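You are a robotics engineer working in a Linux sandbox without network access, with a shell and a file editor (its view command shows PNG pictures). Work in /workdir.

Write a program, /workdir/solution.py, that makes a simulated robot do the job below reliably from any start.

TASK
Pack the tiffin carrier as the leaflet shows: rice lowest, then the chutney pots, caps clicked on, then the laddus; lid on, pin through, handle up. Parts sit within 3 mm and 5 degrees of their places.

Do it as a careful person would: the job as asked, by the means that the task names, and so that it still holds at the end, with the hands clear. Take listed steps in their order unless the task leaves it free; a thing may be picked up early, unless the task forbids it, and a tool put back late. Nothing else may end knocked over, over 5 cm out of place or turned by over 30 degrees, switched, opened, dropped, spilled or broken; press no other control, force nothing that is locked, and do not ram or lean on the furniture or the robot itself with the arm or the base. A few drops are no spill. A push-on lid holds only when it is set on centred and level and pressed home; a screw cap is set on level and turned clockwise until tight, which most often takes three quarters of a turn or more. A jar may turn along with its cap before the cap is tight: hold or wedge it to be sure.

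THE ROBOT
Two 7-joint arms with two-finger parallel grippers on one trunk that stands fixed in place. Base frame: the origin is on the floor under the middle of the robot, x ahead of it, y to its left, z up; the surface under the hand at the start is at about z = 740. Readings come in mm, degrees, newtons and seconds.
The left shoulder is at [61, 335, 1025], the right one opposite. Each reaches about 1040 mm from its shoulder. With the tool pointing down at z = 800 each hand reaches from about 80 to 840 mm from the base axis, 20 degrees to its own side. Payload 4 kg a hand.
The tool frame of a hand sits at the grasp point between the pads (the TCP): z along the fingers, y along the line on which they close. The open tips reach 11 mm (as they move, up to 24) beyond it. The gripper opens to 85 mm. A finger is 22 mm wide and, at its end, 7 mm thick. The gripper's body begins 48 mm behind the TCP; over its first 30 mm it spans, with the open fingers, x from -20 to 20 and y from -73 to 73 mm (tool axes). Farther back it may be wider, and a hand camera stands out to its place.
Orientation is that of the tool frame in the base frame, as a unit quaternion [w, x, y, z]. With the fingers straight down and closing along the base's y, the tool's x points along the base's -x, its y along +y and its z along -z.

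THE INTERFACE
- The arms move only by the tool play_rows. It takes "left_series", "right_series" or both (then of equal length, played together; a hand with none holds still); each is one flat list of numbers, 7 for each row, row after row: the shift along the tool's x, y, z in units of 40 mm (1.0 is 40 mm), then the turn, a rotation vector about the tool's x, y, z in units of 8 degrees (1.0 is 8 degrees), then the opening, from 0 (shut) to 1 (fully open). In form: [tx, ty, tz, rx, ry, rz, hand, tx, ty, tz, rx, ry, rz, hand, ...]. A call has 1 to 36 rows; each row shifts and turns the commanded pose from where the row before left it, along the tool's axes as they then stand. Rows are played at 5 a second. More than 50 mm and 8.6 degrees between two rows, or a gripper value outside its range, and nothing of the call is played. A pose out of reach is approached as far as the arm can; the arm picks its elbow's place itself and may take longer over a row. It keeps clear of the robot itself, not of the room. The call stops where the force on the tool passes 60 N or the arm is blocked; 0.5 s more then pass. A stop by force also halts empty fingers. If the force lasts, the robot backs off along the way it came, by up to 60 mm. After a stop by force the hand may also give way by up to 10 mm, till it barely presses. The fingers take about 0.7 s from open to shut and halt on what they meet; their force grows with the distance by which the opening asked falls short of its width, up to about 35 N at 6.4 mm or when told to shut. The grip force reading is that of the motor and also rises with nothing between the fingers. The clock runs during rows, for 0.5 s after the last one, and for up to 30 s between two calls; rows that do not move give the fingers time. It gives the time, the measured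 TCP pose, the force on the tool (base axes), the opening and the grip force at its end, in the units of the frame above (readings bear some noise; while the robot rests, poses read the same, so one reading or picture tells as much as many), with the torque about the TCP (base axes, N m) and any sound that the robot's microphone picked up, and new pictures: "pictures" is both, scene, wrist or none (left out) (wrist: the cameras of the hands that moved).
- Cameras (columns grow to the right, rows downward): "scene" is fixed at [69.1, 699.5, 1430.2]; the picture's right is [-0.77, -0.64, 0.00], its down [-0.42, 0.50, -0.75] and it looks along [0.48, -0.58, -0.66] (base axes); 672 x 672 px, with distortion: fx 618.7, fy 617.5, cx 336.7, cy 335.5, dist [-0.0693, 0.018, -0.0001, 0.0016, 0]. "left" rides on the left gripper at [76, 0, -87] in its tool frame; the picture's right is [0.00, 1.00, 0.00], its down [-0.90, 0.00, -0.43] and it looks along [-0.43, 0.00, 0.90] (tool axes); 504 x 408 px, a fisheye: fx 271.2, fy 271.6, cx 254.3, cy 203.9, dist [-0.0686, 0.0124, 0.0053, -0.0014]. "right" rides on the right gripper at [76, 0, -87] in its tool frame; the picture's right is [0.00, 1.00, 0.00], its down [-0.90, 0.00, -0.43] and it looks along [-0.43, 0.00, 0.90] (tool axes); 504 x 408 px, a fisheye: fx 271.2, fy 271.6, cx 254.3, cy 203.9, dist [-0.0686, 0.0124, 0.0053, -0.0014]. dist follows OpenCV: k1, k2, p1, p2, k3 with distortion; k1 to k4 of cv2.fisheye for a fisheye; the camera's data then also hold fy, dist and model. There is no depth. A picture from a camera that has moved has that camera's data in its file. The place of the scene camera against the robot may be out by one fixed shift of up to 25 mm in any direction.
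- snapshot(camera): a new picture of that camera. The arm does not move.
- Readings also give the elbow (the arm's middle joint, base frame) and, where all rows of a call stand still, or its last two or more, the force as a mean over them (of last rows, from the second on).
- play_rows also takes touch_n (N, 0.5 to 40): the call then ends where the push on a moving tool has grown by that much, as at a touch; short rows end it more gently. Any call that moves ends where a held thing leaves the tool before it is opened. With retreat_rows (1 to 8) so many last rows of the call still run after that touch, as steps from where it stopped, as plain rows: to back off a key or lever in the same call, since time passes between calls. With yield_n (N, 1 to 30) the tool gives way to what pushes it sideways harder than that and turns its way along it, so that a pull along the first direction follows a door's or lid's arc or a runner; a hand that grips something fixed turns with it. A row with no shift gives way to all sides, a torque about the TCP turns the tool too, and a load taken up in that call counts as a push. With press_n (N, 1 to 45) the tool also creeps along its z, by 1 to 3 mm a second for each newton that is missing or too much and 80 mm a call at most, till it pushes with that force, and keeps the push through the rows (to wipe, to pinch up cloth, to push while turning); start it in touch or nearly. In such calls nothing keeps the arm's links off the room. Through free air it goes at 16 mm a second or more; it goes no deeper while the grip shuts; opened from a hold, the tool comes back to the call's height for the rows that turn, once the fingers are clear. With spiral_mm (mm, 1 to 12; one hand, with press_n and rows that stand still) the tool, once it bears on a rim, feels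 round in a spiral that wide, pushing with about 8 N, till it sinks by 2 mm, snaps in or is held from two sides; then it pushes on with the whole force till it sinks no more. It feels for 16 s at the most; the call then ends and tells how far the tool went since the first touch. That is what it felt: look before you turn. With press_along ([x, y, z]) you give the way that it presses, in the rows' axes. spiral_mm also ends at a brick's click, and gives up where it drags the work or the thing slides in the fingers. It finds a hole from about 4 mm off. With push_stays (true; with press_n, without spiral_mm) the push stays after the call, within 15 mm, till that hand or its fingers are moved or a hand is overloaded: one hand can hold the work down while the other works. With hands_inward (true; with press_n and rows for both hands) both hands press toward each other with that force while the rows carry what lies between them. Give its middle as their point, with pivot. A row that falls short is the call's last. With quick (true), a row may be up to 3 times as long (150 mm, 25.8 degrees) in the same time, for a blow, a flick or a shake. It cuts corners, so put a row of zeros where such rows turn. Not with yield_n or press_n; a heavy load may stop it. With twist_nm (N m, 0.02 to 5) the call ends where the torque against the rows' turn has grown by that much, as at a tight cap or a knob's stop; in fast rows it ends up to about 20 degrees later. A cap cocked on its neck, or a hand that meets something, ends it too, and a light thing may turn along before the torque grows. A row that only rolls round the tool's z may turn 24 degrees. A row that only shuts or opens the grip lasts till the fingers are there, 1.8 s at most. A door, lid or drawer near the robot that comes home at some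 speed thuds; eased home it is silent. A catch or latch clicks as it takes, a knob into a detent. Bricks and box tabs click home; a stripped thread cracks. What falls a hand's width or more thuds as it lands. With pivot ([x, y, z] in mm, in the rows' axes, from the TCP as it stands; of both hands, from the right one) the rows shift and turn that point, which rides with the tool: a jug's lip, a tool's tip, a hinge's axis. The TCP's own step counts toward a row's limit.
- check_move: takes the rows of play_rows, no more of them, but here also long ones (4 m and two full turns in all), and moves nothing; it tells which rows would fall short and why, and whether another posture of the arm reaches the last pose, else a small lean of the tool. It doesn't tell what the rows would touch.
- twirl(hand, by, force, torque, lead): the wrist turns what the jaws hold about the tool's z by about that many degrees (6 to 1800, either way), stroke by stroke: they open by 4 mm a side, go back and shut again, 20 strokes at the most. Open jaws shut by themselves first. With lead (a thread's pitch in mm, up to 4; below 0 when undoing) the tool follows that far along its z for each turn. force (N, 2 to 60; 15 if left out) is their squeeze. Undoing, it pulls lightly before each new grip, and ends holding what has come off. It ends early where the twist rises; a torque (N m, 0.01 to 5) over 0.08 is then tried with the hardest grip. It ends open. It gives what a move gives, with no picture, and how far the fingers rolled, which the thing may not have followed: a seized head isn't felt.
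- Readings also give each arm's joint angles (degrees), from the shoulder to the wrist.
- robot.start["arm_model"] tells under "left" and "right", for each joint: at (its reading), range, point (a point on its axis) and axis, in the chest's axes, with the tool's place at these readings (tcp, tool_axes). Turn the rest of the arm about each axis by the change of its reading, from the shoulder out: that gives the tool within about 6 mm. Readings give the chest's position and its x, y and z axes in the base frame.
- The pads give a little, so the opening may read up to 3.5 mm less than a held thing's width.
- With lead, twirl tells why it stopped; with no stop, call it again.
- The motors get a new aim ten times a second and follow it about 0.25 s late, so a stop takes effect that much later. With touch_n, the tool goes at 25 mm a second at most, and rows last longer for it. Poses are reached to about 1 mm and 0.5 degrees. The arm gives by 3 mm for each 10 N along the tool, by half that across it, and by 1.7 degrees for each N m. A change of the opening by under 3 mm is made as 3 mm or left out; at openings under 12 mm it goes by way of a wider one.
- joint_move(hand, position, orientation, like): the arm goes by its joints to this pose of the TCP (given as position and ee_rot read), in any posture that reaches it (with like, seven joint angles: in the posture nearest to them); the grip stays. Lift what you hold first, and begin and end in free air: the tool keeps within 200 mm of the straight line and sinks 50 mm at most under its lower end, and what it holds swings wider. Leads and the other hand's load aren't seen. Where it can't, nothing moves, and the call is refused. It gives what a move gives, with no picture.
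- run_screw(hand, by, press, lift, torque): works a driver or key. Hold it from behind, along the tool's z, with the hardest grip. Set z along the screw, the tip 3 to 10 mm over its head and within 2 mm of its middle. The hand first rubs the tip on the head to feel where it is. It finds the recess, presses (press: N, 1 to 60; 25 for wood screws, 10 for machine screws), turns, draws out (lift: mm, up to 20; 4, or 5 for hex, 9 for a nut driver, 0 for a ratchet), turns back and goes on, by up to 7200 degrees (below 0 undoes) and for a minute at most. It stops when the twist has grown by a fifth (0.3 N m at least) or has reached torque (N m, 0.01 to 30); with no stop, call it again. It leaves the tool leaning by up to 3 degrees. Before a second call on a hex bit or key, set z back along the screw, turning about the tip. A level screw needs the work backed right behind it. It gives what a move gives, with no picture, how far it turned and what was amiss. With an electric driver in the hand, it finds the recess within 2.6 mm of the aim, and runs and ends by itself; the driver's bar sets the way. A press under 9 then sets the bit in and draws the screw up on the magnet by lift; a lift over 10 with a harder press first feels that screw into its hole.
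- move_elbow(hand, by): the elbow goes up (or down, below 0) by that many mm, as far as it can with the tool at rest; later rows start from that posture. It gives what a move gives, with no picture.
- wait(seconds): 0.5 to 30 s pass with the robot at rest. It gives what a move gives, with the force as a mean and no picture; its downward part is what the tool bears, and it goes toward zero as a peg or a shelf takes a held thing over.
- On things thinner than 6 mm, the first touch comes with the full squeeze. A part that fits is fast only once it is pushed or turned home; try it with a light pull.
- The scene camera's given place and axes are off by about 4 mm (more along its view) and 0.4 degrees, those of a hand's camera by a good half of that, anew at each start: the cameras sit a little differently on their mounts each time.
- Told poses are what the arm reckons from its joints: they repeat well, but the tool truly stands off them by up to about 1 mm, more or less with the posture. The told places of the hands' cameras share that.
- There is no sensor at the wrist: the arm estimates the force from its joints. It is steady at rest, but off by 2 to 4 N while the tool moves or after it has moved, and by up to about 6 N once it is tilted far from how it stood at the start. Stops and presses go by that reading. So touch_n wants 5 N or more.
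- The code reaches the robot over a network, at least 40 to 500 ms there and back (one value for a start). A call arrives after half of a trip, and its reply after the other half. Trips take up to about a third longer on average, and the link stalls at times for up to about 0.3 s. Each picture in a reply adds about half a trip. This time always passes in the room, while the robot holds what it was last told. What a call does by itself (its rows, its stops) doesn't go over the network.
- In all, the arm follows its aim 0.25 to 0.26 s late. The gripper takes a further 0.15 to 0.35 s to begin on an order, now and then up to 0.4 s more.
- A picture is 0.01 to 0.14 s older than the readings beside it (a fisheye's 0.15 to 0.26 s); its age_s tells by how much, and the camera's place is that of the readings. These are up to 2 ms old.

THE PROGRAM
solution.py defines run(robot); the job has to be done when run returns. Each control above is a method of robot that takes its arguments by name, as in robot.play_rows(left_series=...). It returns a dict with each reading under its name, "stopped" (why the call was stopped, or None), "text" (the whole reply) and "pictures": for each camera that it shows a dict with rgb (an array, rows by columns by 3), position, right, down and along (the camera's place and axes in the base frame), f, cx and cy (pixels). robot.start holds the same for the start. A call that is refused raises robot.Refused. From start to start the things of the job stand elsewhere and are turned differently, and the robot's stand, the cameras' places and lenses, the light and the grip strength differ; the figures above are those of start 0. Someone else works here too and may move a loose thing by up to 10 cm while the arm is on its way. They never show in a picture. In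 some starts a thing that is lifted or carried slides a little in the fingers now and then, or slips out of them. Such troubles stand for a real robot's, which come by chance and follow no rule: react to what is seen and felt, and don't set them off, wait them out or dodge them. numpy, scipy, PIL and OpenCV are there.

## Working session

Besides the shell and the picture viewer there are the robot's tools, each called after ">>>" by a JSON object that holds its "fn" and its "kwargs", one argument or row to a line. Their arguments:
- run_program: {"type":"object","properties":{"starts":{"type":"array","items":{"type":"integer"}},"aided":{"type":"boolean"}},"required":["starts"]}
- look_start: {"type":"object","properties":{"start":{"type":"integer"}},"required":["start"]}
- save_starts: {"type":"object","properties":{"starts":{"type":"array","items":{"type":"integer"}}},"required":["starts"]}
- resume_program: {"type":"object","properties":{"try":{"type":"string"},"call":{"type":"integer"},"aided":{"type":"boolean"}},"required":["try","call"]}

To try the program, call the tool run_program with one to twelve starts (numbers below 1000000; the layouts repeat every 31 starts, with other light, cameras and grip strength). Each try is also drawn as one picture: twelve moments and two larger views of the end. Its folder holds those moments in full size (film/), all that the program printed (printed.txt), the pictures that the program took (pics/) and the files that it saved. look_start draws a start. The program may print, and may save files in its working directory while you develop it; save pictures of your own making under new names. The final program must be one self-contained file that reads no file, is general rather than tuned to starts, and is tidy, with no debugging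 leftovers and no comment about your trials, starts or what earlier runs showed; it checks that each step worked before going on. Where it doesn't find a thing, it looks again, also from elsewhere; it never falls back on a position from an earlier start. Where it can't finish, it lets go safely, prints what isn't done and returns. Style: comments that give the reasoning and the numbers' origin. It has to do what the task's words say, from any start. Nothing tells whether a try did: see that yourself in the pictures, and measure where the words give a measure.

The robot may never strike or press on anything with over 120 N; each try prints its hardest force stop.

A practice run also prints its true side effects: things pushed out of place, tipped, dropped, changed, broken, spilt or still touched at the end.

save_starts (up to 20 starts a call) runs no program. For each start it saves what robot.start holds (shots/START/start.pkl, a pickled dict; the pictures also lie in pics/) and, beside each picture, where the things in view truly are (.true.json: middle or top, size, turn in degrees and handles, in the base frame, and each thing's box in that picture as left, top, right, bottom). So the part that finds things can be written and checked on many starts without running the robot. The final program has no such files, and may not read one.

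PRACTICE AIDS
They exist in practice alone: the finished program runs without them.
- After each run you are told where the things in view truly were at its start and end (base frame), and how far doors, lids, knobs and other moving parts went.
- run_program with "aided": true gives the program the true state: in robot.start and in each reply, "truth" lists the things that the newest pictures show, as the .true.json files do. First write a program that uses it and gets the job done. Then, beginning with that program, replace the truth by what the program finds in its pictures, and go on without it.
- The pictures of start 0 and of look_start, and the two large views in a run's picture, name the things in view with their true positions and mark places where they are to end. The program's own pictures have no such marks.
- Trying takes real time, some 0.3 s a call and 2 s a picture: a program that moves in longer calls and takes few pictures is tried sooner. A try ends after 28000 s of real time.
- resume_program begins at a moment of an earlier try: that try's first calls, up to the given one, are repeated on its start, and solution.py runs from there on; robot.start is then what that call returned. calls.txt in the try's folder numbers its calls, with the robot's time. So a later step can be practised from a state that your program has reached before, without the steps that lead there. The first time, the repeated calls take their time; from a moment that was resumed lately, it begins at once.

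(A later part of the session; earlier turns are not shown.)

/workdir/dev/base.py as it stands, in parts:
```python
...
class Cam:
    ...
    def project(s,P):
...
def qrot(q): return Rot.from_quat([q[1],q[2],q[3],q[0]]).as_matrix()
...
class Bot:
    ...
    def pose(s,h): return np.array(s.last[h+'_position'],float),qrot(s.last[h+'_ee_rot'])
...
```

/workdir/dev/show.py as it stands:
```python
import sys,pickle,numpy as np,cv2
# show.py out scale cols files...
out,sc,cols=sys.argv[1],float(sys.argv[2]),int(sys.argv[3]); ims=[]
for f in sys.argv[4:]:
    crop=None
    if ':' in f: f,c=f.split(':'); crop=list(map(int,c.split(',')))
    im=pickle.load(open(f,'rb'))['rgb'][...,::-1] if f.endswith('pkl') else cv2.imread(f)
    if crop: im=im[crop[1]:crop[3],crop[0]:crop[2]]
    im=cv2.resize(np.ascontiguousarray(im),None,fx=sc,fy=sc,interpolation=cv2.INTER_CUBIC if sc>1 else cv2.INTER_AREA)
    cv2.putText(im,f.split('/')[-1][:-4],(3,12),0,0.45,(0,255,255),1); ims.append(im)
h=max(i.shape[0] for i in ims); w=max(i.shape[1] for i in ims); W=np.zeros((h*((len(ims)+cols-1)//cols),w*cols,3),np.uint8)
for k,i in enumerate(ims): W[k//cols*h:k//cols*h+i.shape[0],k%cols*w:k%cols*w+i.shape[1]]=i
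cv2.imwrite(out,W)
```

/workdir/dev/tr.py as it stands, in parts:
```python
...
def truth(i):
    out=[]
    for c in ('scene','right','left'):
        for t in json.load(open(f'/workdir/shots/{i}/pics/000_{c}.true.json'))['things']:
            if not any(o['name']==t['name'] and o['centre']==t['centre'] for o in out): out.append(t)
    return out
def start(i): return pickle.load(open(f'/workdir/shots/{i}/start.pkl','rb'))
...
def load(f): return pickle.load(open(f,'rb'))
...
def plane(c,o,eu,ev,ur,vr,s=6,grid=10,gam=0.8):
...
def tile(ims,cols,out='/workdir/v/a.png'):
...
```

>>> {"fn": "run_program", "kwargs": {
  "starts": [0],
  "aided": true
}}

```text
start 0: the program ran to its end; ended at 51 s after 25 calls; force stops 2, the hardest at 66 N; side effects: none; picture: runs/008_start0/film.png
truly, at the start (base frame, mm): tiffin frame middle [541.0, 25.0, 843.0], turned -68.0 degrees; rice tier middle [484.0, 221.0, 767.0], turned -100.0 degrees; tiffin tier middle [650.0, 235.0, 767.0], turned -90.0 degrees; tiffin tier middle [650.0, 405.0, 767.0], turned -90.0 degrees; chutney pot middle [433.0, -400.0, 755.0], turned -136.0 degrees; chutney pot middle [593.0, -144.0, 755.0], turned 180.0 degrees; chutney pot middle [602.0, -240.0, 755.0], turned -132.0 degrees; laddu middle [423.0, -117.0, 759.0], turned -32.0 degrees; laddu middle [511.0, -195.0, 759.0], turned 76.0 degrees; laddu middle [575.0, -357.0, 759.0], turned 78.0 degrees; laddu middle [503.0, -298.0, 759.0], turned 54.0 degrees; tiffin lid middle [469.0, 425.0, 755.0], turned -46.0 degrees; locking pin middle [832.0, -250.0, 746.0], turned 166.0 degrees; blue pot cap middle [694.0, -82.0, 745.0], turned 152.0 degrees; blue pot cap middle [378.0, 46.0, 745.0], turned 14.0 degrees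; blue pot cap middle [426.0, -266.0, 745.0], turned 156.0 degrees
truly, at the end (base frame, mm): tiffin frame middle [558.0, -10.0, 843.0], turned -75.0 degrees; rice tier middle [484.0, 221.0, 767.0], turned -100.0 degrees; tiffin tier middle [650.0, 235.0, 767.0], turned -90.0 degrees; tiffin tier middle [650.0, 405.0, 767.0], turned -90.0 degrees; chutney pot middle [433.0, -400.0, 755.0], turned -136.0 degrees; chutney pot middle [593.0, -144.0, 755.0], turned 180.0 degrees; chutney pot middle [602.0, -240.0, 755.0], turned -132.0 degrees; laddu middle [423.0, -117.0, 759.0], turned -32.0 degrees; laddu middle [511.0, -195.0, 759.0], turned 76.0 degrees; laddu middle [575.0, -357.0, 759.0], turned 78.0 degrees; laddu middle [503.0, -298.0, 759.0], turned 54.0 degrees; tiffin lid middle [469.0, 425.0, 755.0], turned -46.0 degrees; locking pin middle [832.0, -250.0, 746.0], turned 166.0 degrees; blue pot cap middle [694.0, -82.0, 745.0], turned 152.0 degrees; blue pot cap middle [378.0, 46.0, 745.0], turned 14.0 degrees; blue pot cap middle [426.0, -266.0, 745.0], turned 156.0 degrees
left go [ 450  430 1100] err [ 0.1 -0.4  0.4] [0. 0. 0.] F [0.2, -0.8, 0.4] w 85.2 t 3.2
right go [ 450 -280 1020] err [-0.1  0.1 -0.8] [-0.2  0.1 -0. ] F [1.9, 2.3, 1.3] w 85.2 t 6.1
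right go [ 631.3 -198.4  898. ] err [0.1 0.3 1. ] [ 0.4 -0.2 -0.1] F [-0.8, 1.9, 0.3] w 85.2 t 8.5
s0 [-9.1, 53.5, -50.0, 66.5, 39.0, 75.9, 74.8]
right go [ 450 -280 1020] err [0.7 0.1 1.4] [0.1 0.1 0.1] F [1.4, 1.7, 1.3] w 85.2 t 12.6
right go [ 480 -220 1000] err [-0.2 -0.1 -0.5] [-0.3  0.   0. ] F [0.3, 0.4, 1.1] w 85.2 t 15.2
right go [590.8 -98.  874.5] err [1.4 0.2 5.4] [ 1.   0.2 -0.2] F [3.1, -0.1, 7.2] w 85.2 t 17.4
s1 [38.4, 54.6, -7.6, 64.2, 42.6, 81.7, -126.1]
STOP stopped in row 4 (right hand): the force on the tool passed its limit at 66 N (the readings are from after the stop); the commanded pose is now the measured one
right go [ 614.1 -115.6  839.7] err [ 7.2  2.4 42.1] [ 6.4 -0.1  0.8] F [1.4, 1.5, 3.6] w 85.2 t 18.7
s2 [36.7, 54.4, -5.9, 64.1, 43.5, 78.2, -124.6]
right go [ 500 -220  950] err [-0.7  0.9 -0.1] [-1.4 -0.6 -0.2] F [0.4, 1.9, -1.1] w 85.2 t 20.5
right go [ 674.1 -250.   776.3] err [ 0.2  0.6 -0.8] [0.1 0.3 0.1] F [0.3, 2.4, 0.4] w 85.2 t 23.5
pin [-7.9, 53.8, -29.4, 84.9, 43.9, 37.7, -41.0]
right go [ 627.6 -230.   760.1] err [-0.   0.   0.4] [-0.1  0.1 -0.1] F [3.1, 1.7, 1.0] w 85.2 t 26.2
pin2 [40.8, 52.7, 39.0, 116.2, 45.2, -23.5, -71.9]
STOP stopped in row 22 (right hand): the force on the tool passed its limit at 65 N (the readings are from after the stop); the commanded pose is now the measured one
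right go [ 460.  -307.7  756.7] err [13.6 -3.  26.8] [ 0.4 -4.7 -1.1] F [0.2, -0.3, 0.9] w 85.6 t 31.3
pots [40.5, 45.0, 25.1, 110.6, 19.7, 36.4, -130.0]
right go [ 457.7 -200.   761.7] err [-0.5  0.7  2. ] [0.3 0.9 0.2] F [0.4, 2.8, 1.5] w 85.2 t 37.0
pots2 [63.4, 50.8, 51.8, 139.8, 43.2, -33.3, -77.2]
right go [ 400 -350 1050] err [-0.9  0.3 -0.6] [ 0.3 -0.3  0.5] F [0.9, 1.7, -0.5] w 85.2 t 42.0
left go [ 400  430 1000] err [-0.5  1.   0.1] [0.1 0.1 0. ] F [1.2, 0.7, 0.3] w 85.2 t 45.7
left go [469.  512.4 745.1] err [-1.5 -2.8  9.5] [-0.3  0.2 -0.6] F [-7.2, -4.8, 22.0] w 85.6 t 48.2
lid [-62.3, 64.7, -39.3, 84.2, 8.2, 61.3, 120.6]
left go [469. 501. 813.] err [ 2.4  2.7 -9.3] [ 0.2 -0.2  0.6] F [0.0, 0.5, 1.2] w 85.2 t 50.5
lid2 [-38.4, 39.5, -23.1, 104.7, 22.9, 40.2, 91.8]
```

```bash
cd /workdir; python3 dev/show.py v/a.png 1.33 3 runs/008_start0/{s0,s1,pin,pin2,pots,lid}.pkl
```

```text
(no output)
```

View /workdir/v/a.png

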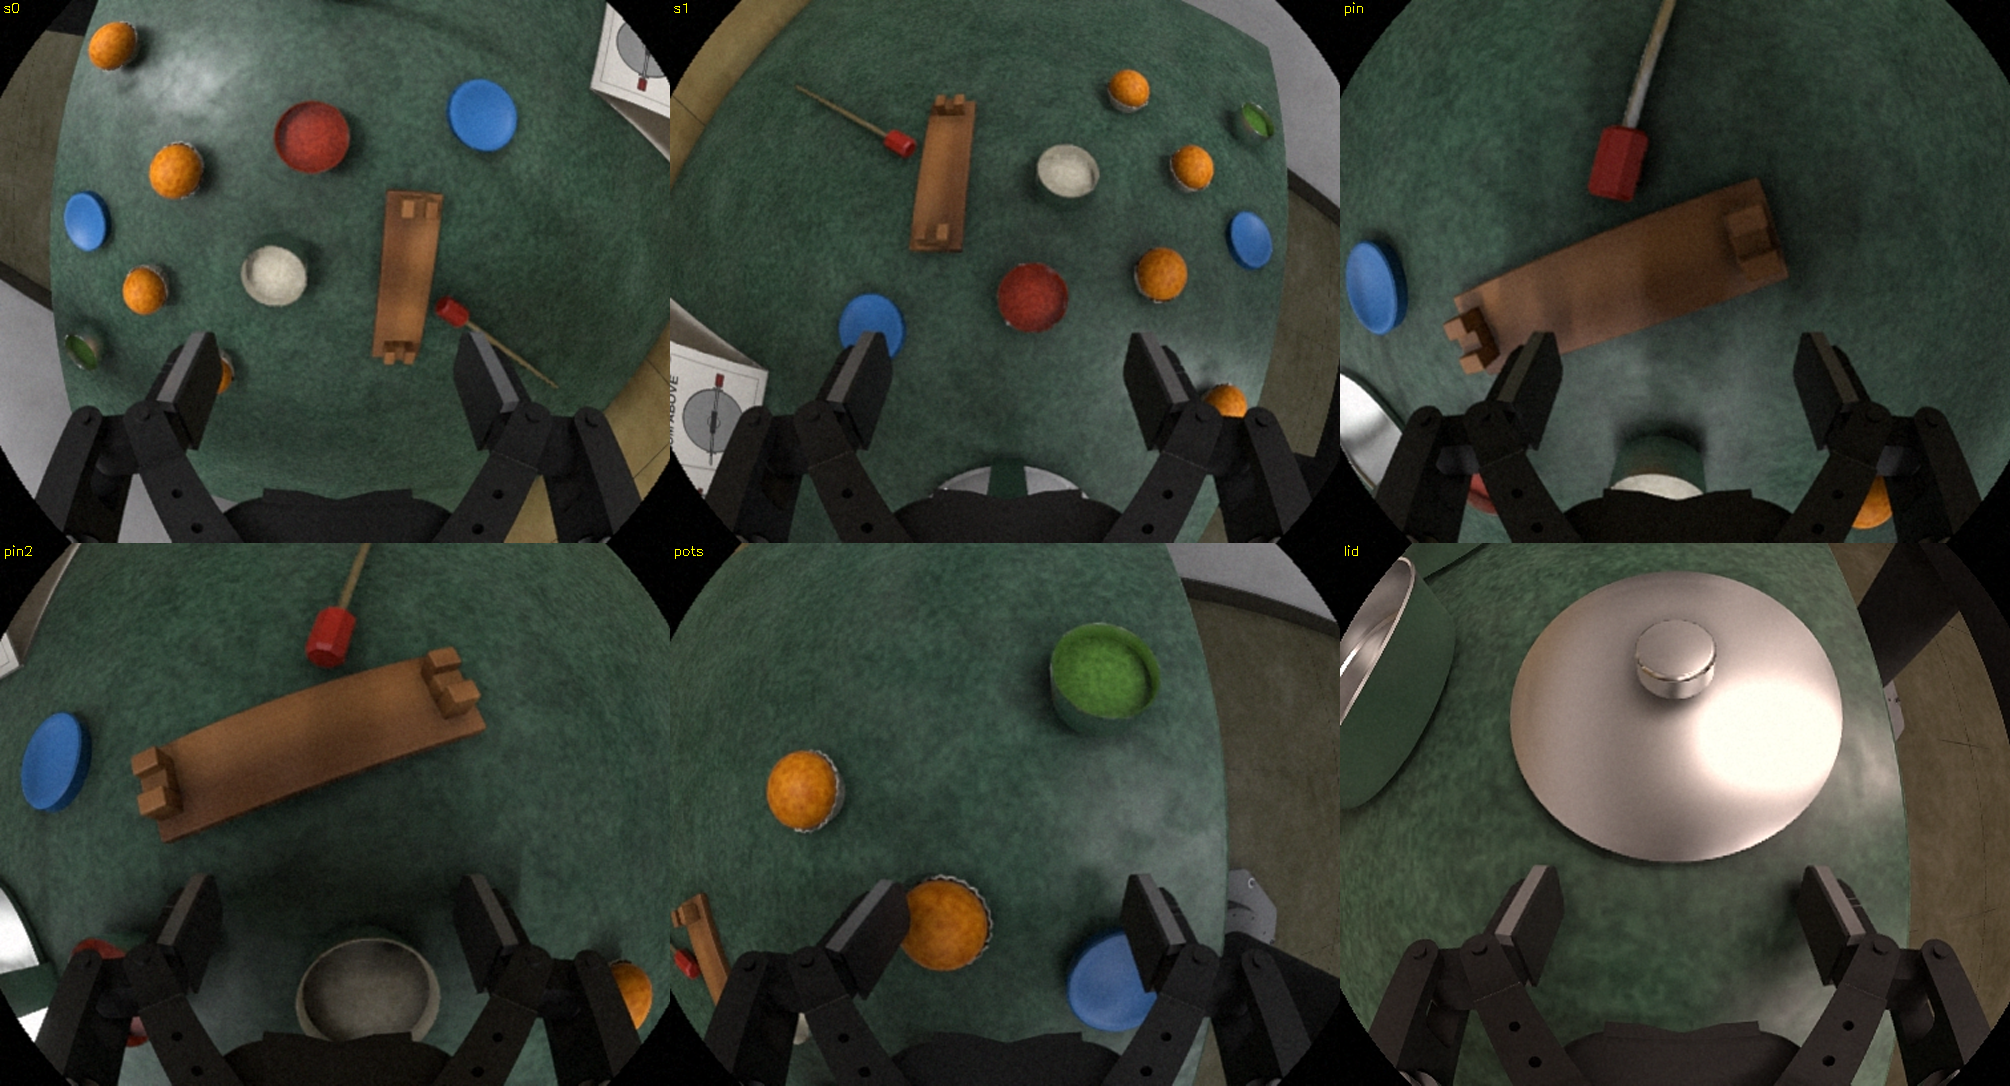

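```bash
cd /workdir; cat > dev/m1.py <<'E'
import sys; sys.path.insert(0,'dev')
from tr import *; from base import *
C=np.array([541,25,0.]); ex=np.array([.375,-.927,0]); ey=np.array([.927,.375,0]); Z=np.array([0,0,1.])
L={n:Cam(load(f'runs/007_start0/{n}.pkl')) for n in('top','front','front2')}
F=np.array([ex,ey,Z])
for n,c in L.items(): print(n,F@(c.pos-C))
eh=ey*np.cos(np.radians(10))-Z*np.sin(np.radians(10))
ims=[plane(L['top'],C+Z*939.6,ex,eh,(-90,90),(-25,100),5.5),plane(L['top'],C+Z*746,ex,ey,(-85,85),(-80,80),4.5),
 plane(L['top'],C-ex*71.5,ey,Z,(-30,30),(850,960),7),plane(L['front'],C-ex*71.5,ey,Z,(-30,30),(850,960),7),plane(L['front'],C+ex*71.5,ey,Z,(-30,30),(850,960),7),plane(L['front'],C,ex,Z,(55,95),(850,960),7)]
tile([np.hstack([ims[0],cv2.resize(ims[1],(730,ims[0].shape[0]))]),np.hstack(ims[2:])],1)
E
python3 dev/m1.py
```

```text
top [  25.8273  -29.2173 1129.8   ]
front [ 3.411000e-01 -1.506165e+02  9.903000e+02]
front2 [-5.184000e-01 -1.900728e+02  8.903000e+02]
```

View /workdir/v/a.png

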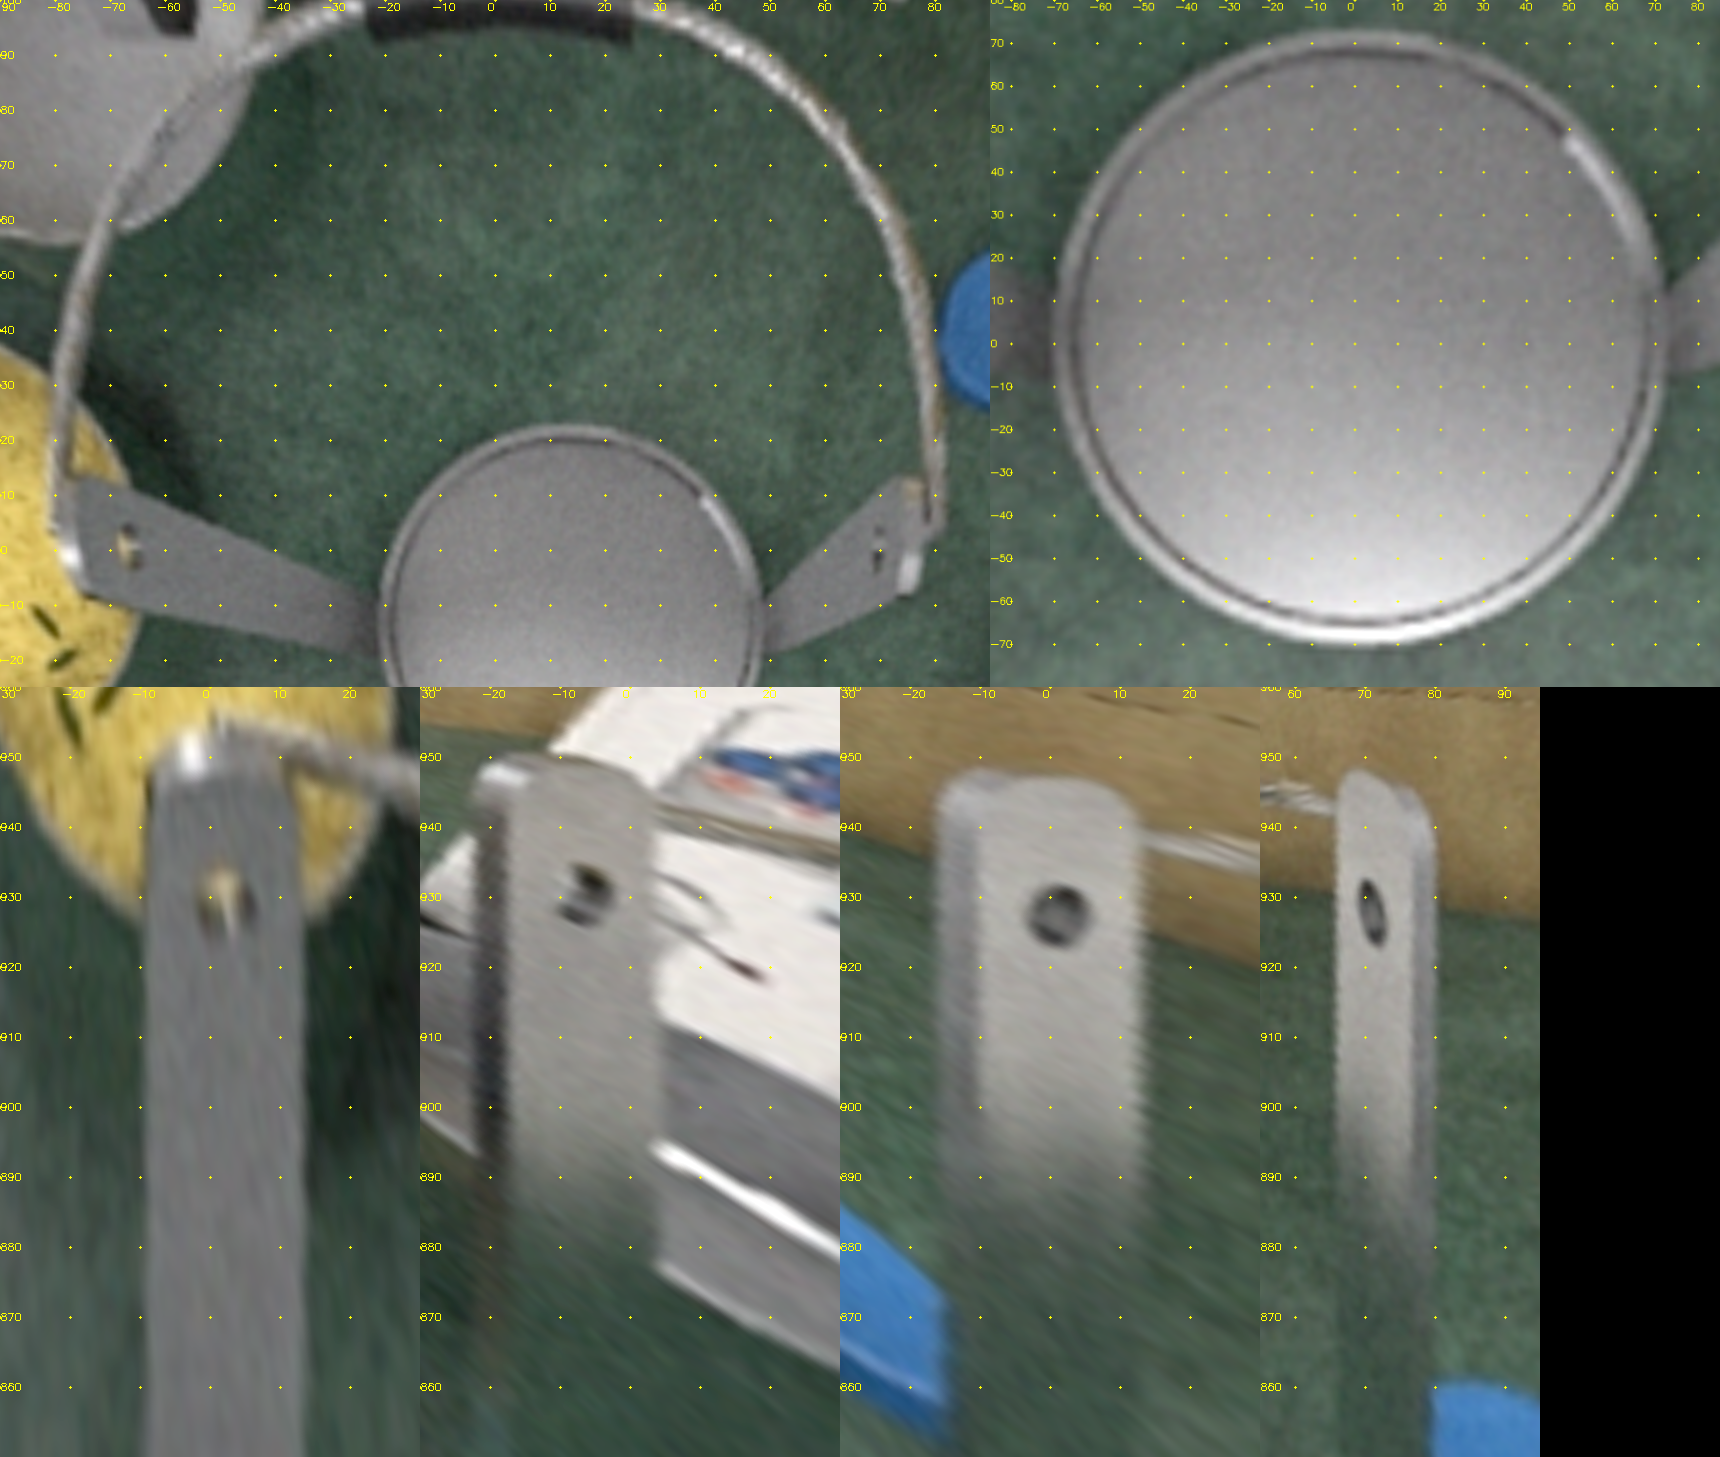

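```bash
cd /workdir
cat > dev/col.py <<'E'
import sys; sys.path.insert(0,'dev')
from tr import *; from base import *
def chroma(rgb):
    L=np.log(cv2.GaussianBlur(rgb.astype(np.float32),(0,0),0.8)+6)
    u,v=L[...,0]-L[...,1],L[...,2]-L[...,1]
    m=(u<-0.2)&(u>-0.9)&(v<0.1)&(v>-0.55)&(L[...,1]>3.4)
    return u,v,L[...,1],np.median(u[m]),np.median(v[m]),np.median(L[...,1][m])
pts={};T0=[]
for i in range(31):
    s=start(i);T=truth(i)
    for cn in('left','right'):
        c=Cam(s['pictures'][cn]); u,v,l,u0,v0,l0=chroma(c.rgb); T0.append((u0,v0,l0))
        for t in T:
            p=np.array(t['centre']); n=t['name']; p[2]={'chutney pot':764,'tiffin frame':743,'tiffin tier':760,'rice tier':785,'tiffin lid':748,'blue pot cap':751}.get(n,p[2])
            if n=='locking pin': continue
            r=40 if 'ti' in n else 9
            for a in range(0,360,60):
                x,y=c.project(p+r*np.array([np.cos(a*np.pi/180),np.sin(a*np.pi/180),0])).round().astype(int)
                if 40<x<460 and 20<y<235: pts.setdefault(n,[]).append((u[y,x]-u0,v[y,x]-v0,l[y,x]-l0))
        for k in range(150):
            P=np.array([np.random.uniform(450,900),np.random.uniform(-500,500),740]); x,y=c.project(P).round().astype(int)
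            if i not in (10,25) and 40<x<460 and 20<y<235: pts.setdefault('any',[]).append((u[y,x]-u0,v[y,x]-v0,l[y,x]-l0))
T0=np.array(T0);print(T0.min(0),T0.mean(0),T0.max(0))
im=np.full((900,1500,3),255,np.uint8)
cols={'any':(0,100,0),'chutney pot':(0,0,255),'laddu':(0,140,255),'blue pot cap':(255,0,0),'tiffin frame':(0,0,0),'tiffin tier':(128,128,128),'tiffin lid':(200,0,200),'rice tier':(0,200,200)}
for n,P in pts.items():
    for a,b,l in P:
        cv2.circle(im,(int(250+a*250),int(400-b*250)),1,cols[n],-1); cv2.circle(im,(int(1050+a*180),int(500-l*250)),1,cols[n],-1)
for a in np.arange(-1,2.6,.5):
    cv2.putText(im,str(a),(int(250+a*250),890),0,.5,0); cv2.putText(im,str(a),(int(1050+a*180),890),0,.5,0)
for a in np.arange(-2,2,.5):
    cv2.putText(im,str(a),(0,int(400-a*250)),0,.5,0); cv2.putText(im,str(a),(860,int(500-a*250)),0,.5,0)
cv2.imwrite('v/a.png',im)
E
python3 dev/col.py
```

```text
[-0.44663715 -0.26438642  4.068132  ] [-0.28775916 -0.17717439  4.341361  ] [-0.21299124 -0.07498693  4.627093  ]
```

View /workdir/v/a.png

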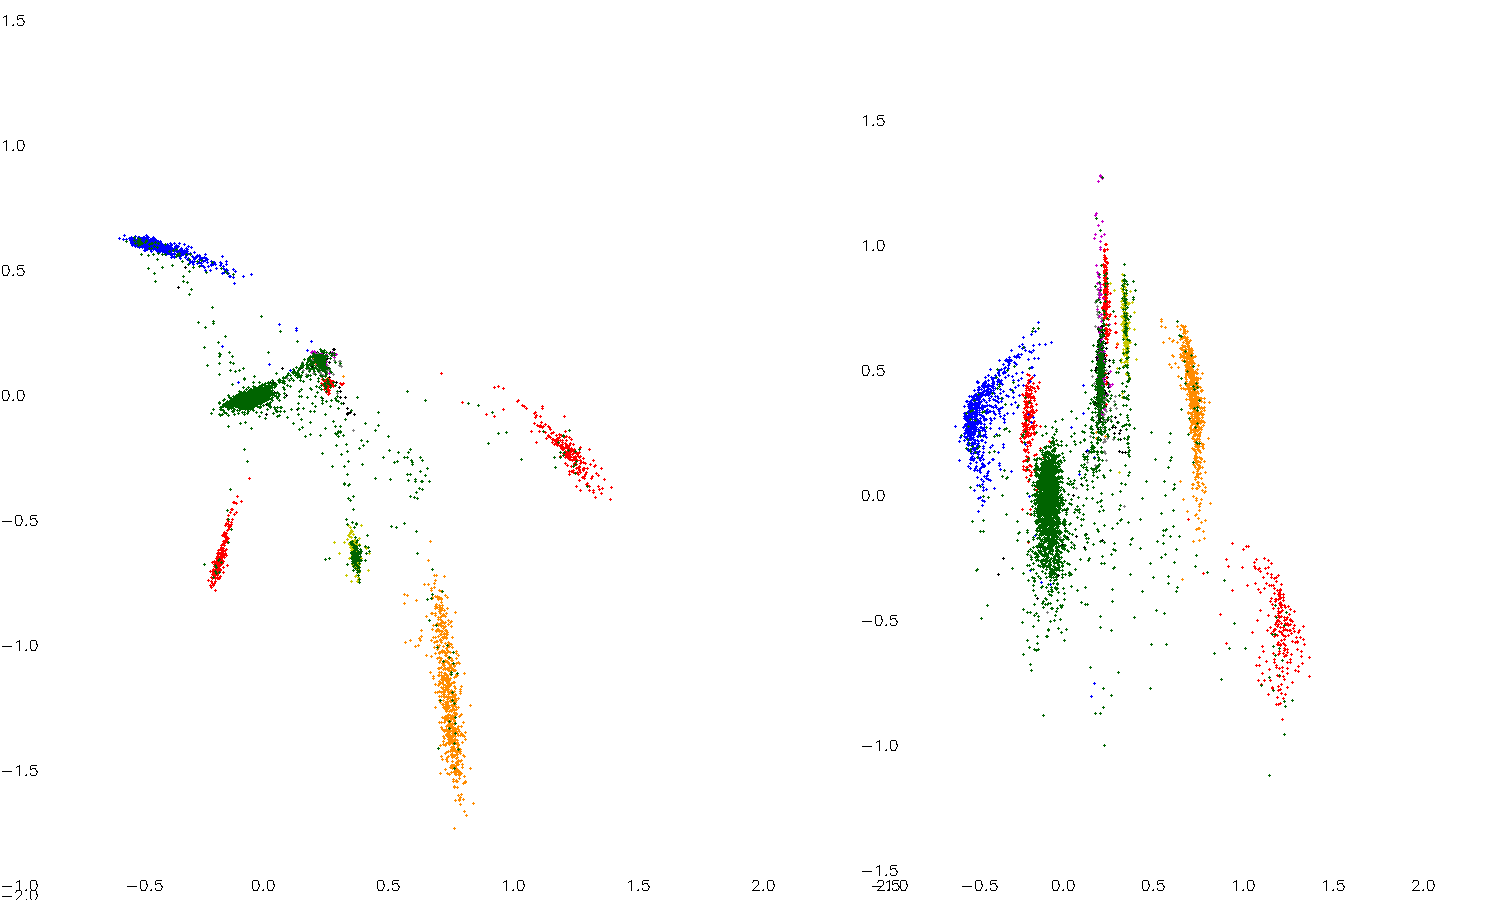

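```bash
cd /workdir; python3 -c "
import sys; sys.path.insert(0,'dev')
from tr import *; from base import *
for i in (0,1,2,3,4,10,25):
    s=start(i)
    for h in ('left','right'):
        c=Cam(s['pictures'][h]); R=qrot(s[h+'_ee_rot']); p=np.array(s[h+'_position'])
        print(i,h,((c.pos-p)@R).round(1),(R.T@c.R[:,2]).round(3),c.f,c.c,c.k,s[h+'_joint angles'],p)
"
cat > dev/s1.py <<'E'
"""Packs the tiffin carrier in the leaflet's order.

Lengths are in mm, angles in degrees. "Frame axes" have their origin on the
table under the middle of the carrier's frame, x through the two uprights and
y towards the side on which the handle lies folded.
"""
import cv2
import numpy as np
from scipy.optimize import least_squares
from scipy.spatial.transform import Rotation

TABLE = 740.0
X, Y, Z = np.eye(3)


class Trouble(Exception):
    """A step could not be done."""


# ---------------------------------------------------------------- geometry

def unit(v):
    v = np.asarray(v, float)
    return v / (np.linalg.norm(v, axis=-1, keepdims=True) + 1e-12)


def turn(axis, degrees):
    return Rotation.from_rotvec(np.radians(degrees) * np.asarray(axis, float)).as_matrix()


def turn_vector(matrix):
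    return np.degrees(Rotation.from_matrix(matrix).as_rotvec())


def heading(v):
    return float(np.degrees(np.arctan2(v[1], v[0])))


def polar(radius, degrees, z=0.0):
    a = np.radians(degrees)
    return np.stack(np.broadcast_arrays(radius * np.cos(a), radius * np.sin(a), z), -1).astype(float)


def wrap(degrees):
    return (degrees + 180.0) % 360.0 - 180.0


def flat(v):
    return np.asarray(v, float) * (1, 1, 0)


def apart(a, b):
    """Distance as seen from above."""
    return float(np.hypot(a[0] - b[0], a[1] - b[1]))


def at_height(p, z):
    return np.array([p[0], p[1], z], float)


class Pose:
    """A place p and axes R (columns)."""

    def __init__(self, p, R):
        self.p, self.R = np.array(p, float), np.array(R, float)

    def out(self, local):
        return np.asarray(local, float) @ self.R.T + self.p

    def into(self, points):
        return (np.asarray(points, float) - self.p) @ self.R

    def __matmul__(self, other):
        return Pose(self.out(other.p), self.R @ other.R)

    def inverse(self):
        return Pose(-self.p @ self.R, self.R.T)

    def moved(self, shift):
        return Pose(self.p + shift, self.R)


def pointing_down(yaw, lean=0.0):
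    """Tool axes with the camera on the side opposite to `yaw`.

    A positive lean tips the fingers about their closing line towards `yaw`,
    so the pads stay upright and the wrist goes over to the camera's side.
    """
    return turn(Z, yaw) @ turn(Y, -lean) @ np.diag([-1.0, 1.0, -1.0])


def yaw_and_tilt(R):
    """Splits tool axes into a yaw and the level rotation vector that tips them."""
    axis = np.cross(-Z, R[:, 2])
    tilt = unit(axis) * np.degrees(np.arctan2(np.linalg.norm(axis), -R[2, 2]))
    return heading(-(turn(tilt, -1) @ R)[:, 0]), tilt


# ------------------------------------------------------------ hand's shape

def tip_reach(width):
    """How far the finger tips stand beyond the TCP: 11 mm open, 24 mm shut.

    Each finger swings on a 57 mm link, which is upright at an opening of 10 mm.
    """
    return -32.6 + np.sqrt(57.15 ** 2 - (width / 2 - 5.1) ** 2)


def hand_parts(width):
    """The hand in tool axes, measured in pictures from the other hand.

    Returns boxes (middle, half sizes) and links (two ends in y and z, half
    width in x; all 6.5 mm in radius). Only the half with y > 0 is listed.
    """
    w, tip = width / 2, tip_reach(width)
    boxes = [((0, w + 3.5, tip - 18.75), (11, 3.5, 18.75)),  # pad
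             ((0, w + 9.5, tip - 21), (8, 2.5, 17)),         # its backing
             ((0, 0, -62), (19, 32, 14)),                    # palm
             ((0, 0, -86), (19, 42, 14)),
             ((-44, 0, -103), (12, 17, 19)),                 # block opposite the camera
             ((83, 0, -99), (18, 16, 17)),                   # camera
             ((53, 0, -116), (17, 10, 11)),                  # its bracket
             ((56, 0, -153), (20, 46, 13))]                  # housing above it
    joint, knuckle = (w + 7.6, tip - 43.7), (w + 26, tip - 51)
    crank = (np.interp(width, (0, 17, 47, 85), (52.5, 56, 61, 64.5)),
             np.interp(width, (0, 17, 47, 85), (-61, -65, -74, -86)))
    links = [((12.7, -80), joint, 19.5), (joint, knuckle, 13.5),
             (knuckle, crank, 13.5), (crank, (30, -87), 6)]
    return boxes, links


def hand_distance(points, width):
    """Distance of points (tool axes) from the hand; below 0 inside it."""
    q = np.array(points, float)
    q[:, 1] = np.abs(q[:, 1])
    boxes, links = hand_parts(width)
    # The wrist is a cylinder of 38 mm radius from 100 mm behind the TCP on.
    spans = [np.stack([np.hypot(q[:, 0], q[:, 1]) - 38.5, np.abs(q[:, 2] + 230) - 130], 1)]
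    spans += [np.abs(q - middle) - half for middle, half in boxes]
    for a, b, half in links:
        along, rel = np.subtract(b, a), q[:, 1:] - a
        t = np.clip(rel @ along / (along @ along), 0, 1)
        spans.append(np.stack([np.linalg.norm(rel - t[:, None] * along, axis=1) - 6.5,
                               np.abs(q[:, 0]) - half], 1))
    return np.min([np.linalg.norm(np.maximum(s, 0), axis=1) + np.minimum(s.max(1), 0)
                   for s in spans], axis=0)


def hand_hulls(width):
    """Corner points (tool axes) of each convex piece of the hand."""
    boxes, links = hand_parts(width)
    signs = np.array([(a, b, c) for a in (-1, 1) for b in (-1, 1) for c in (-1, 1)])
    hulls = [middle + signs * half for middle, half in boxes]
    for a, b, half in links:
        ring = polar(6.5, np.arange(0, 360, 45))[:, :2]
        ends = np.vstack([a + ring, b + ring])
        hulls.append(np.vstack([np.c_[np.full(len(ends), x), ends] for x in (-half, half)]))
    return hulls + [h * (1, -1, 1) for h in hulls if h[:, 1].min() > -5]


E
cat > dev/plan1.py <<'E'
import sys; sys.path.insert(0,'dev')
from s1 import *
def frame_pts(rim):
    P=[]
    for sx in(-1,1):
        for y in (-11,-5,0,5,11):
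            for x in (71.5,74.5): P+= [(sx*x,y,z) for z in np.arange(rim,207.1,3)]
    a=np.radians(np.arange(0,180.1,2)); H=[(78.5*np.cos(t),18.5+78.5*np.sin(t)) for t in a]+[(s*78.5,y) for s in(-1,1) for y in range(0,18,3)]
    H=np.array(H); r=np.where(abs(H[:,0])<25,5.7,2.5)
    HP=np.c_[H[:,0],H[:,1]*np.cos(np.radians(10)),200-H[:,1]*np.sin(np.radians(10))]
    W=np.vstack([polar(68,np.arange(0,360,3),z) for z in np.arange(rim,rim-46,-5)])
    return np.vstack([P,HP,W]),np.r_[np.zeros(len(P)),r,np.zeros(len(W))]
def clear(pose,w,pts,rad,dirn,L=170):
    return min((hand_distance(pose.moved(dirn*s).into(pts),w)-rad).min() for s in np.arange(0,L,5))
if __name__=='__main__':
  for name,r,angs,w,ztip,rim in(('pot',36.5,(90,210),52,55+14,109),('cap',36.5,(90,210),58,55+24,109),('laddu',40,(45,225),45,106+12,160)):
    pts,rad=frame_pts(rim)
    for a in angs:
        res=[]
        for dy in (-30,-20,-10,0,10,20,30,150,160,170,180,190,200,210):
            for lean in (-25,-15,-8,0,8,15,25):
                R=pointing_down(a+dy,lean); p=polar(r,a,ztip)-R[:,2]*tip_reach(w)
                inward=-polar(1,a)
                c=max((clear(Pose(p,R),w,pts,rad,unit(Z+inward*k)),k) for k in (0,.1,.2))
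                res.append((round(c[0],1),dy,lean,c[1]))
        print(name,a,sorted(res)[::-1][:7],'| lean0',sorted(x for x in res if x[2]==0)[::-1][:4])
E
time python3 dev/plan1.py | sed 's/np.float64//g'
```

```text
0 left [ 75.4   0.9 -86.6] [-0.432  0.001  0.902] [271.2 271.6] [254.3 203.9] [-0.0686  0.0124  0.0053 -0.0014] [12.2, 17.9, -22.4, 76.5, 6.7, 87.0, 145.9] [ 441.5  127.8 1100.3]
0 right [ 76.1  -0.7 -87.8] [-0.431  0.001  0.902] [271.2 271.6] [254.3 203.9] [-0.0686  0.0124  0.0053 -0.0014] [-40.8, 38.3, -83.6, 91.1, 38.3, 85.2, 135.3] [ 465.9 -280.5 1027.1]
1 left [ 77.    0.2 -87.1] [-0.431 -0.     0.902] [271.2 271.6] [254.3 203.9] [-0.0686  0.0124  0.0053 -0.0014] [17.7, 23.4, -21.8, 80.0, 8.6, 78.3, 140.4] [ 451.4   84.6 1039.1]
1 right [ 75.   -0.1 -88.1] [-0.43   0.     0.903] [271.2 271.6] [254.3 203.9] [-0.0686  0.0124  0.0053 -0.0014] [45.7, 25.9, 71.0, 93.8, -25.0, 78.2, -151.3] [ 472.3 -342.8 1024.8]
2 left [ 76.7  -1.  -87.2] [-0.431  0.     0.903] [271.2 271.6] [254.3 203.9] [-0.0686  0.0124  0.0053 -0.0014] [11.8, 20.1, -26.3, 75.3, 8.8, 86.6, 142.7] [ 446.3  112.1 1093.8]
2 right [ 75.4   0.6 -87.5] [-0.43   0.     0.903] [271.2 271.6] [254.3 203.9] [-0.0686  0.0124  0.0053 -0.0014] [26.0, 39.1, 67.7, 77.5, -35.8, 86.3, -141.2] [ 554.6 -411.5 1013.6]
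3 left [ 74.3   0.6 -87.3] [-0.431 -0.     0.903] [271.2 271.6] [254.3 203.9] [-0.0686  0.0124  0.0053 -0.0014] [11.8, 20.3, -26.2, 77.3, 8.9, 84.3, 142.6] [ 446.   111.2 1080.7]
3 right [ 76.5  -0.2 -87.5] [-0.43   0.     0.903] [271.2 271.6] [254.3 203.9] [-0.0686  0.0124  0.0053 -0.0014] [-39.5, 34.4, -83.0, 83.1, 34.2, 91.7, 139.4] [ 467.3 -277.1 1079.5]
4 left [ 75.2   1.  -87.6] [-0.43   0.     0.903] [271.2 271.6] [254.3 203.9] [-0.0686  0.0124  0.0053 -0.0014] [5.7, 19.2, -29.8, 86.1, 9.6, 77.2, 143.8] [ 439.2  136.1 1045.4]
4 right [ 75.9  -0.8 -87.5] [-0.43   0.     0.903] [271.2 271.6] [254.3 203.9] [-0.0686  0.0124  0.0053 -0.0014] [124.9, -25.9, 79.7, 91.6, 25.7, 92.9, 135.3] [ 389.9 -244.8 1115.9]
10 left [ 75.9   0.7 -87.3] [-0.43   0.001  0.903] [271.2 271.6] [254.3 203.9] [-0.0686  0.0124  0.0053 -0.0014] [56.0, 25.3, 9.4, 73.8, -4.1, 81.2, 133.2] [ 373.1  -47.9 1046.8]
10 right [ 75.5  -0.3 -87.7] [-0.429  0.001  0.903] [271.2 271.6] [254.3 203.9] [-0.0686  0.0124  0.0053 -0.0014] [-28.7, 0.0, 1.0, 102.0, 0.0, 78.0, -150.4] [ 327.9 -481.4 1070.5]
25 left [ 75.1  -1.2 -87.1] [-0.429  0.001  0.903] [271.2 271.6] [254.3 203.9] [-0.0686  0.0124  0.0053 -0.0014] [44.1, 36.3, -1.3, 42.4, 0.8, 101.2, 135.0] [ 455.7  -62.5 1116.4]
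25 right [ 76.    0.5 -88. ] [-0.43   0.     0.903] [271.2 271.6] [254.3 203.9] [-0.0686  0.0124  0.0053 -0.0014] [-57.1, 4.7, 16.5, 88.8, -1.3, 86.8, -106.4] [ 170.  -662.4 1116.3]
pot 90 [((3.6), 0, 8, 0), ((3.5), 180, -25, 0.2), ((3.5), 0, 25, 0.2), ((3.5), 0, 15, 0), ((2.2), 10, 8, 0.1), ((2.2), -10, 8, 0.1), ((1.2), 180, -15, 0.2)] | lean0 [((0.3), 180, 0, 0), ((-1.2), 190, 0, 0.1), ((-1.2), 170, 0, 0.1), ((-2.7), 200, 0, 0.1)]
pot 210 [((6.9), 180, -15, 0.2), ((4.8), 180, -8, 0.2), ((4.1), 190, -15, 0.2), ((4.1), 170, -15, 0.1), ((3.0), 190, -25, 0.2), ((3.0), 180, -25, 0), ((2.2), 190, -8, 0.2)] | lean0 [((0.9), 180, 0, 0.2), ((0.9), 0, 0, 0.2), ((-1.2), 170, 0, 0.2), ((-1.2), -10, 0, 0.1)]
cap 90 [((3.1), 10, 8, 0.2), ((3.1), -10, 8, 0.2), ((3.0), 180, -15, 0), ((3.0), 180, -25, 0.1), ((3.0), 0, 25, 0.1), ((3.0), 0, 15, 0), ((3.0), 0, 8, 0.1)] | lean0 [((0.3), 180, 0, 0), ((-0.9), 190, 0, 0.2), ((-0.9), 170, 0, 0.2), ((-2.7), 200, 0, 0.2)]
cap 210 [((8.7), 180, -15, 0.2), ((6.9), 180, -8, 0.2), ((5.4), 190, -25, 0.2), ((4.5), 190, -15, 0.2), ((4.5), 170, -15, 0), ((4.2), 170, -8, 0.2), ((3.9), 180, -25, 0)] | lean0 [((2.0), 170, 0, 0.2), ((2.0), -10, 0, 0), ((0.8), 160, 0, 0.2), ((-0.4), 180, 0, 0.2)]
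laddu 45 [((8.1), 180, -25, 0.2), ((8.1), 0, 25, 0.2), ((4.3), 180, -15, 0.2), ((4.3), 0, 15, 0.2), ((3.9), 170, -25, 0.2), ((3.9), -10, 25, 0.2), ((3.3), 190, -25, 0.2)] | lean0 [((-2.5), 170, 0, 0.2), ((-2.5), -10, 0, 0.2), ((-4.6), 160, 0, 0.2), ((-4.6), -20, 0, 0.2)]
laddu 225 [((8.1), 180, -25, 0.2), ((4.3), 180, -15, 0.2), ((3.9), 170, -25, 0.2), ((3.3), 190, -25, 0.2), ((3.1), 170, -15, 0.2), ((0.9), 170, -8, 0.2), ((0.9), -10, 8, 0.2)] | lean0 [((-2.5), 170, 0, 0.2), ((-2.5), -10, 0, 0.2), ((-4.6), 160, 0, 0.2), ((-4.6), -20, 0, 0.2)]
real	2m1.702s
user	1m53.344s
sys	0m8.498s
```

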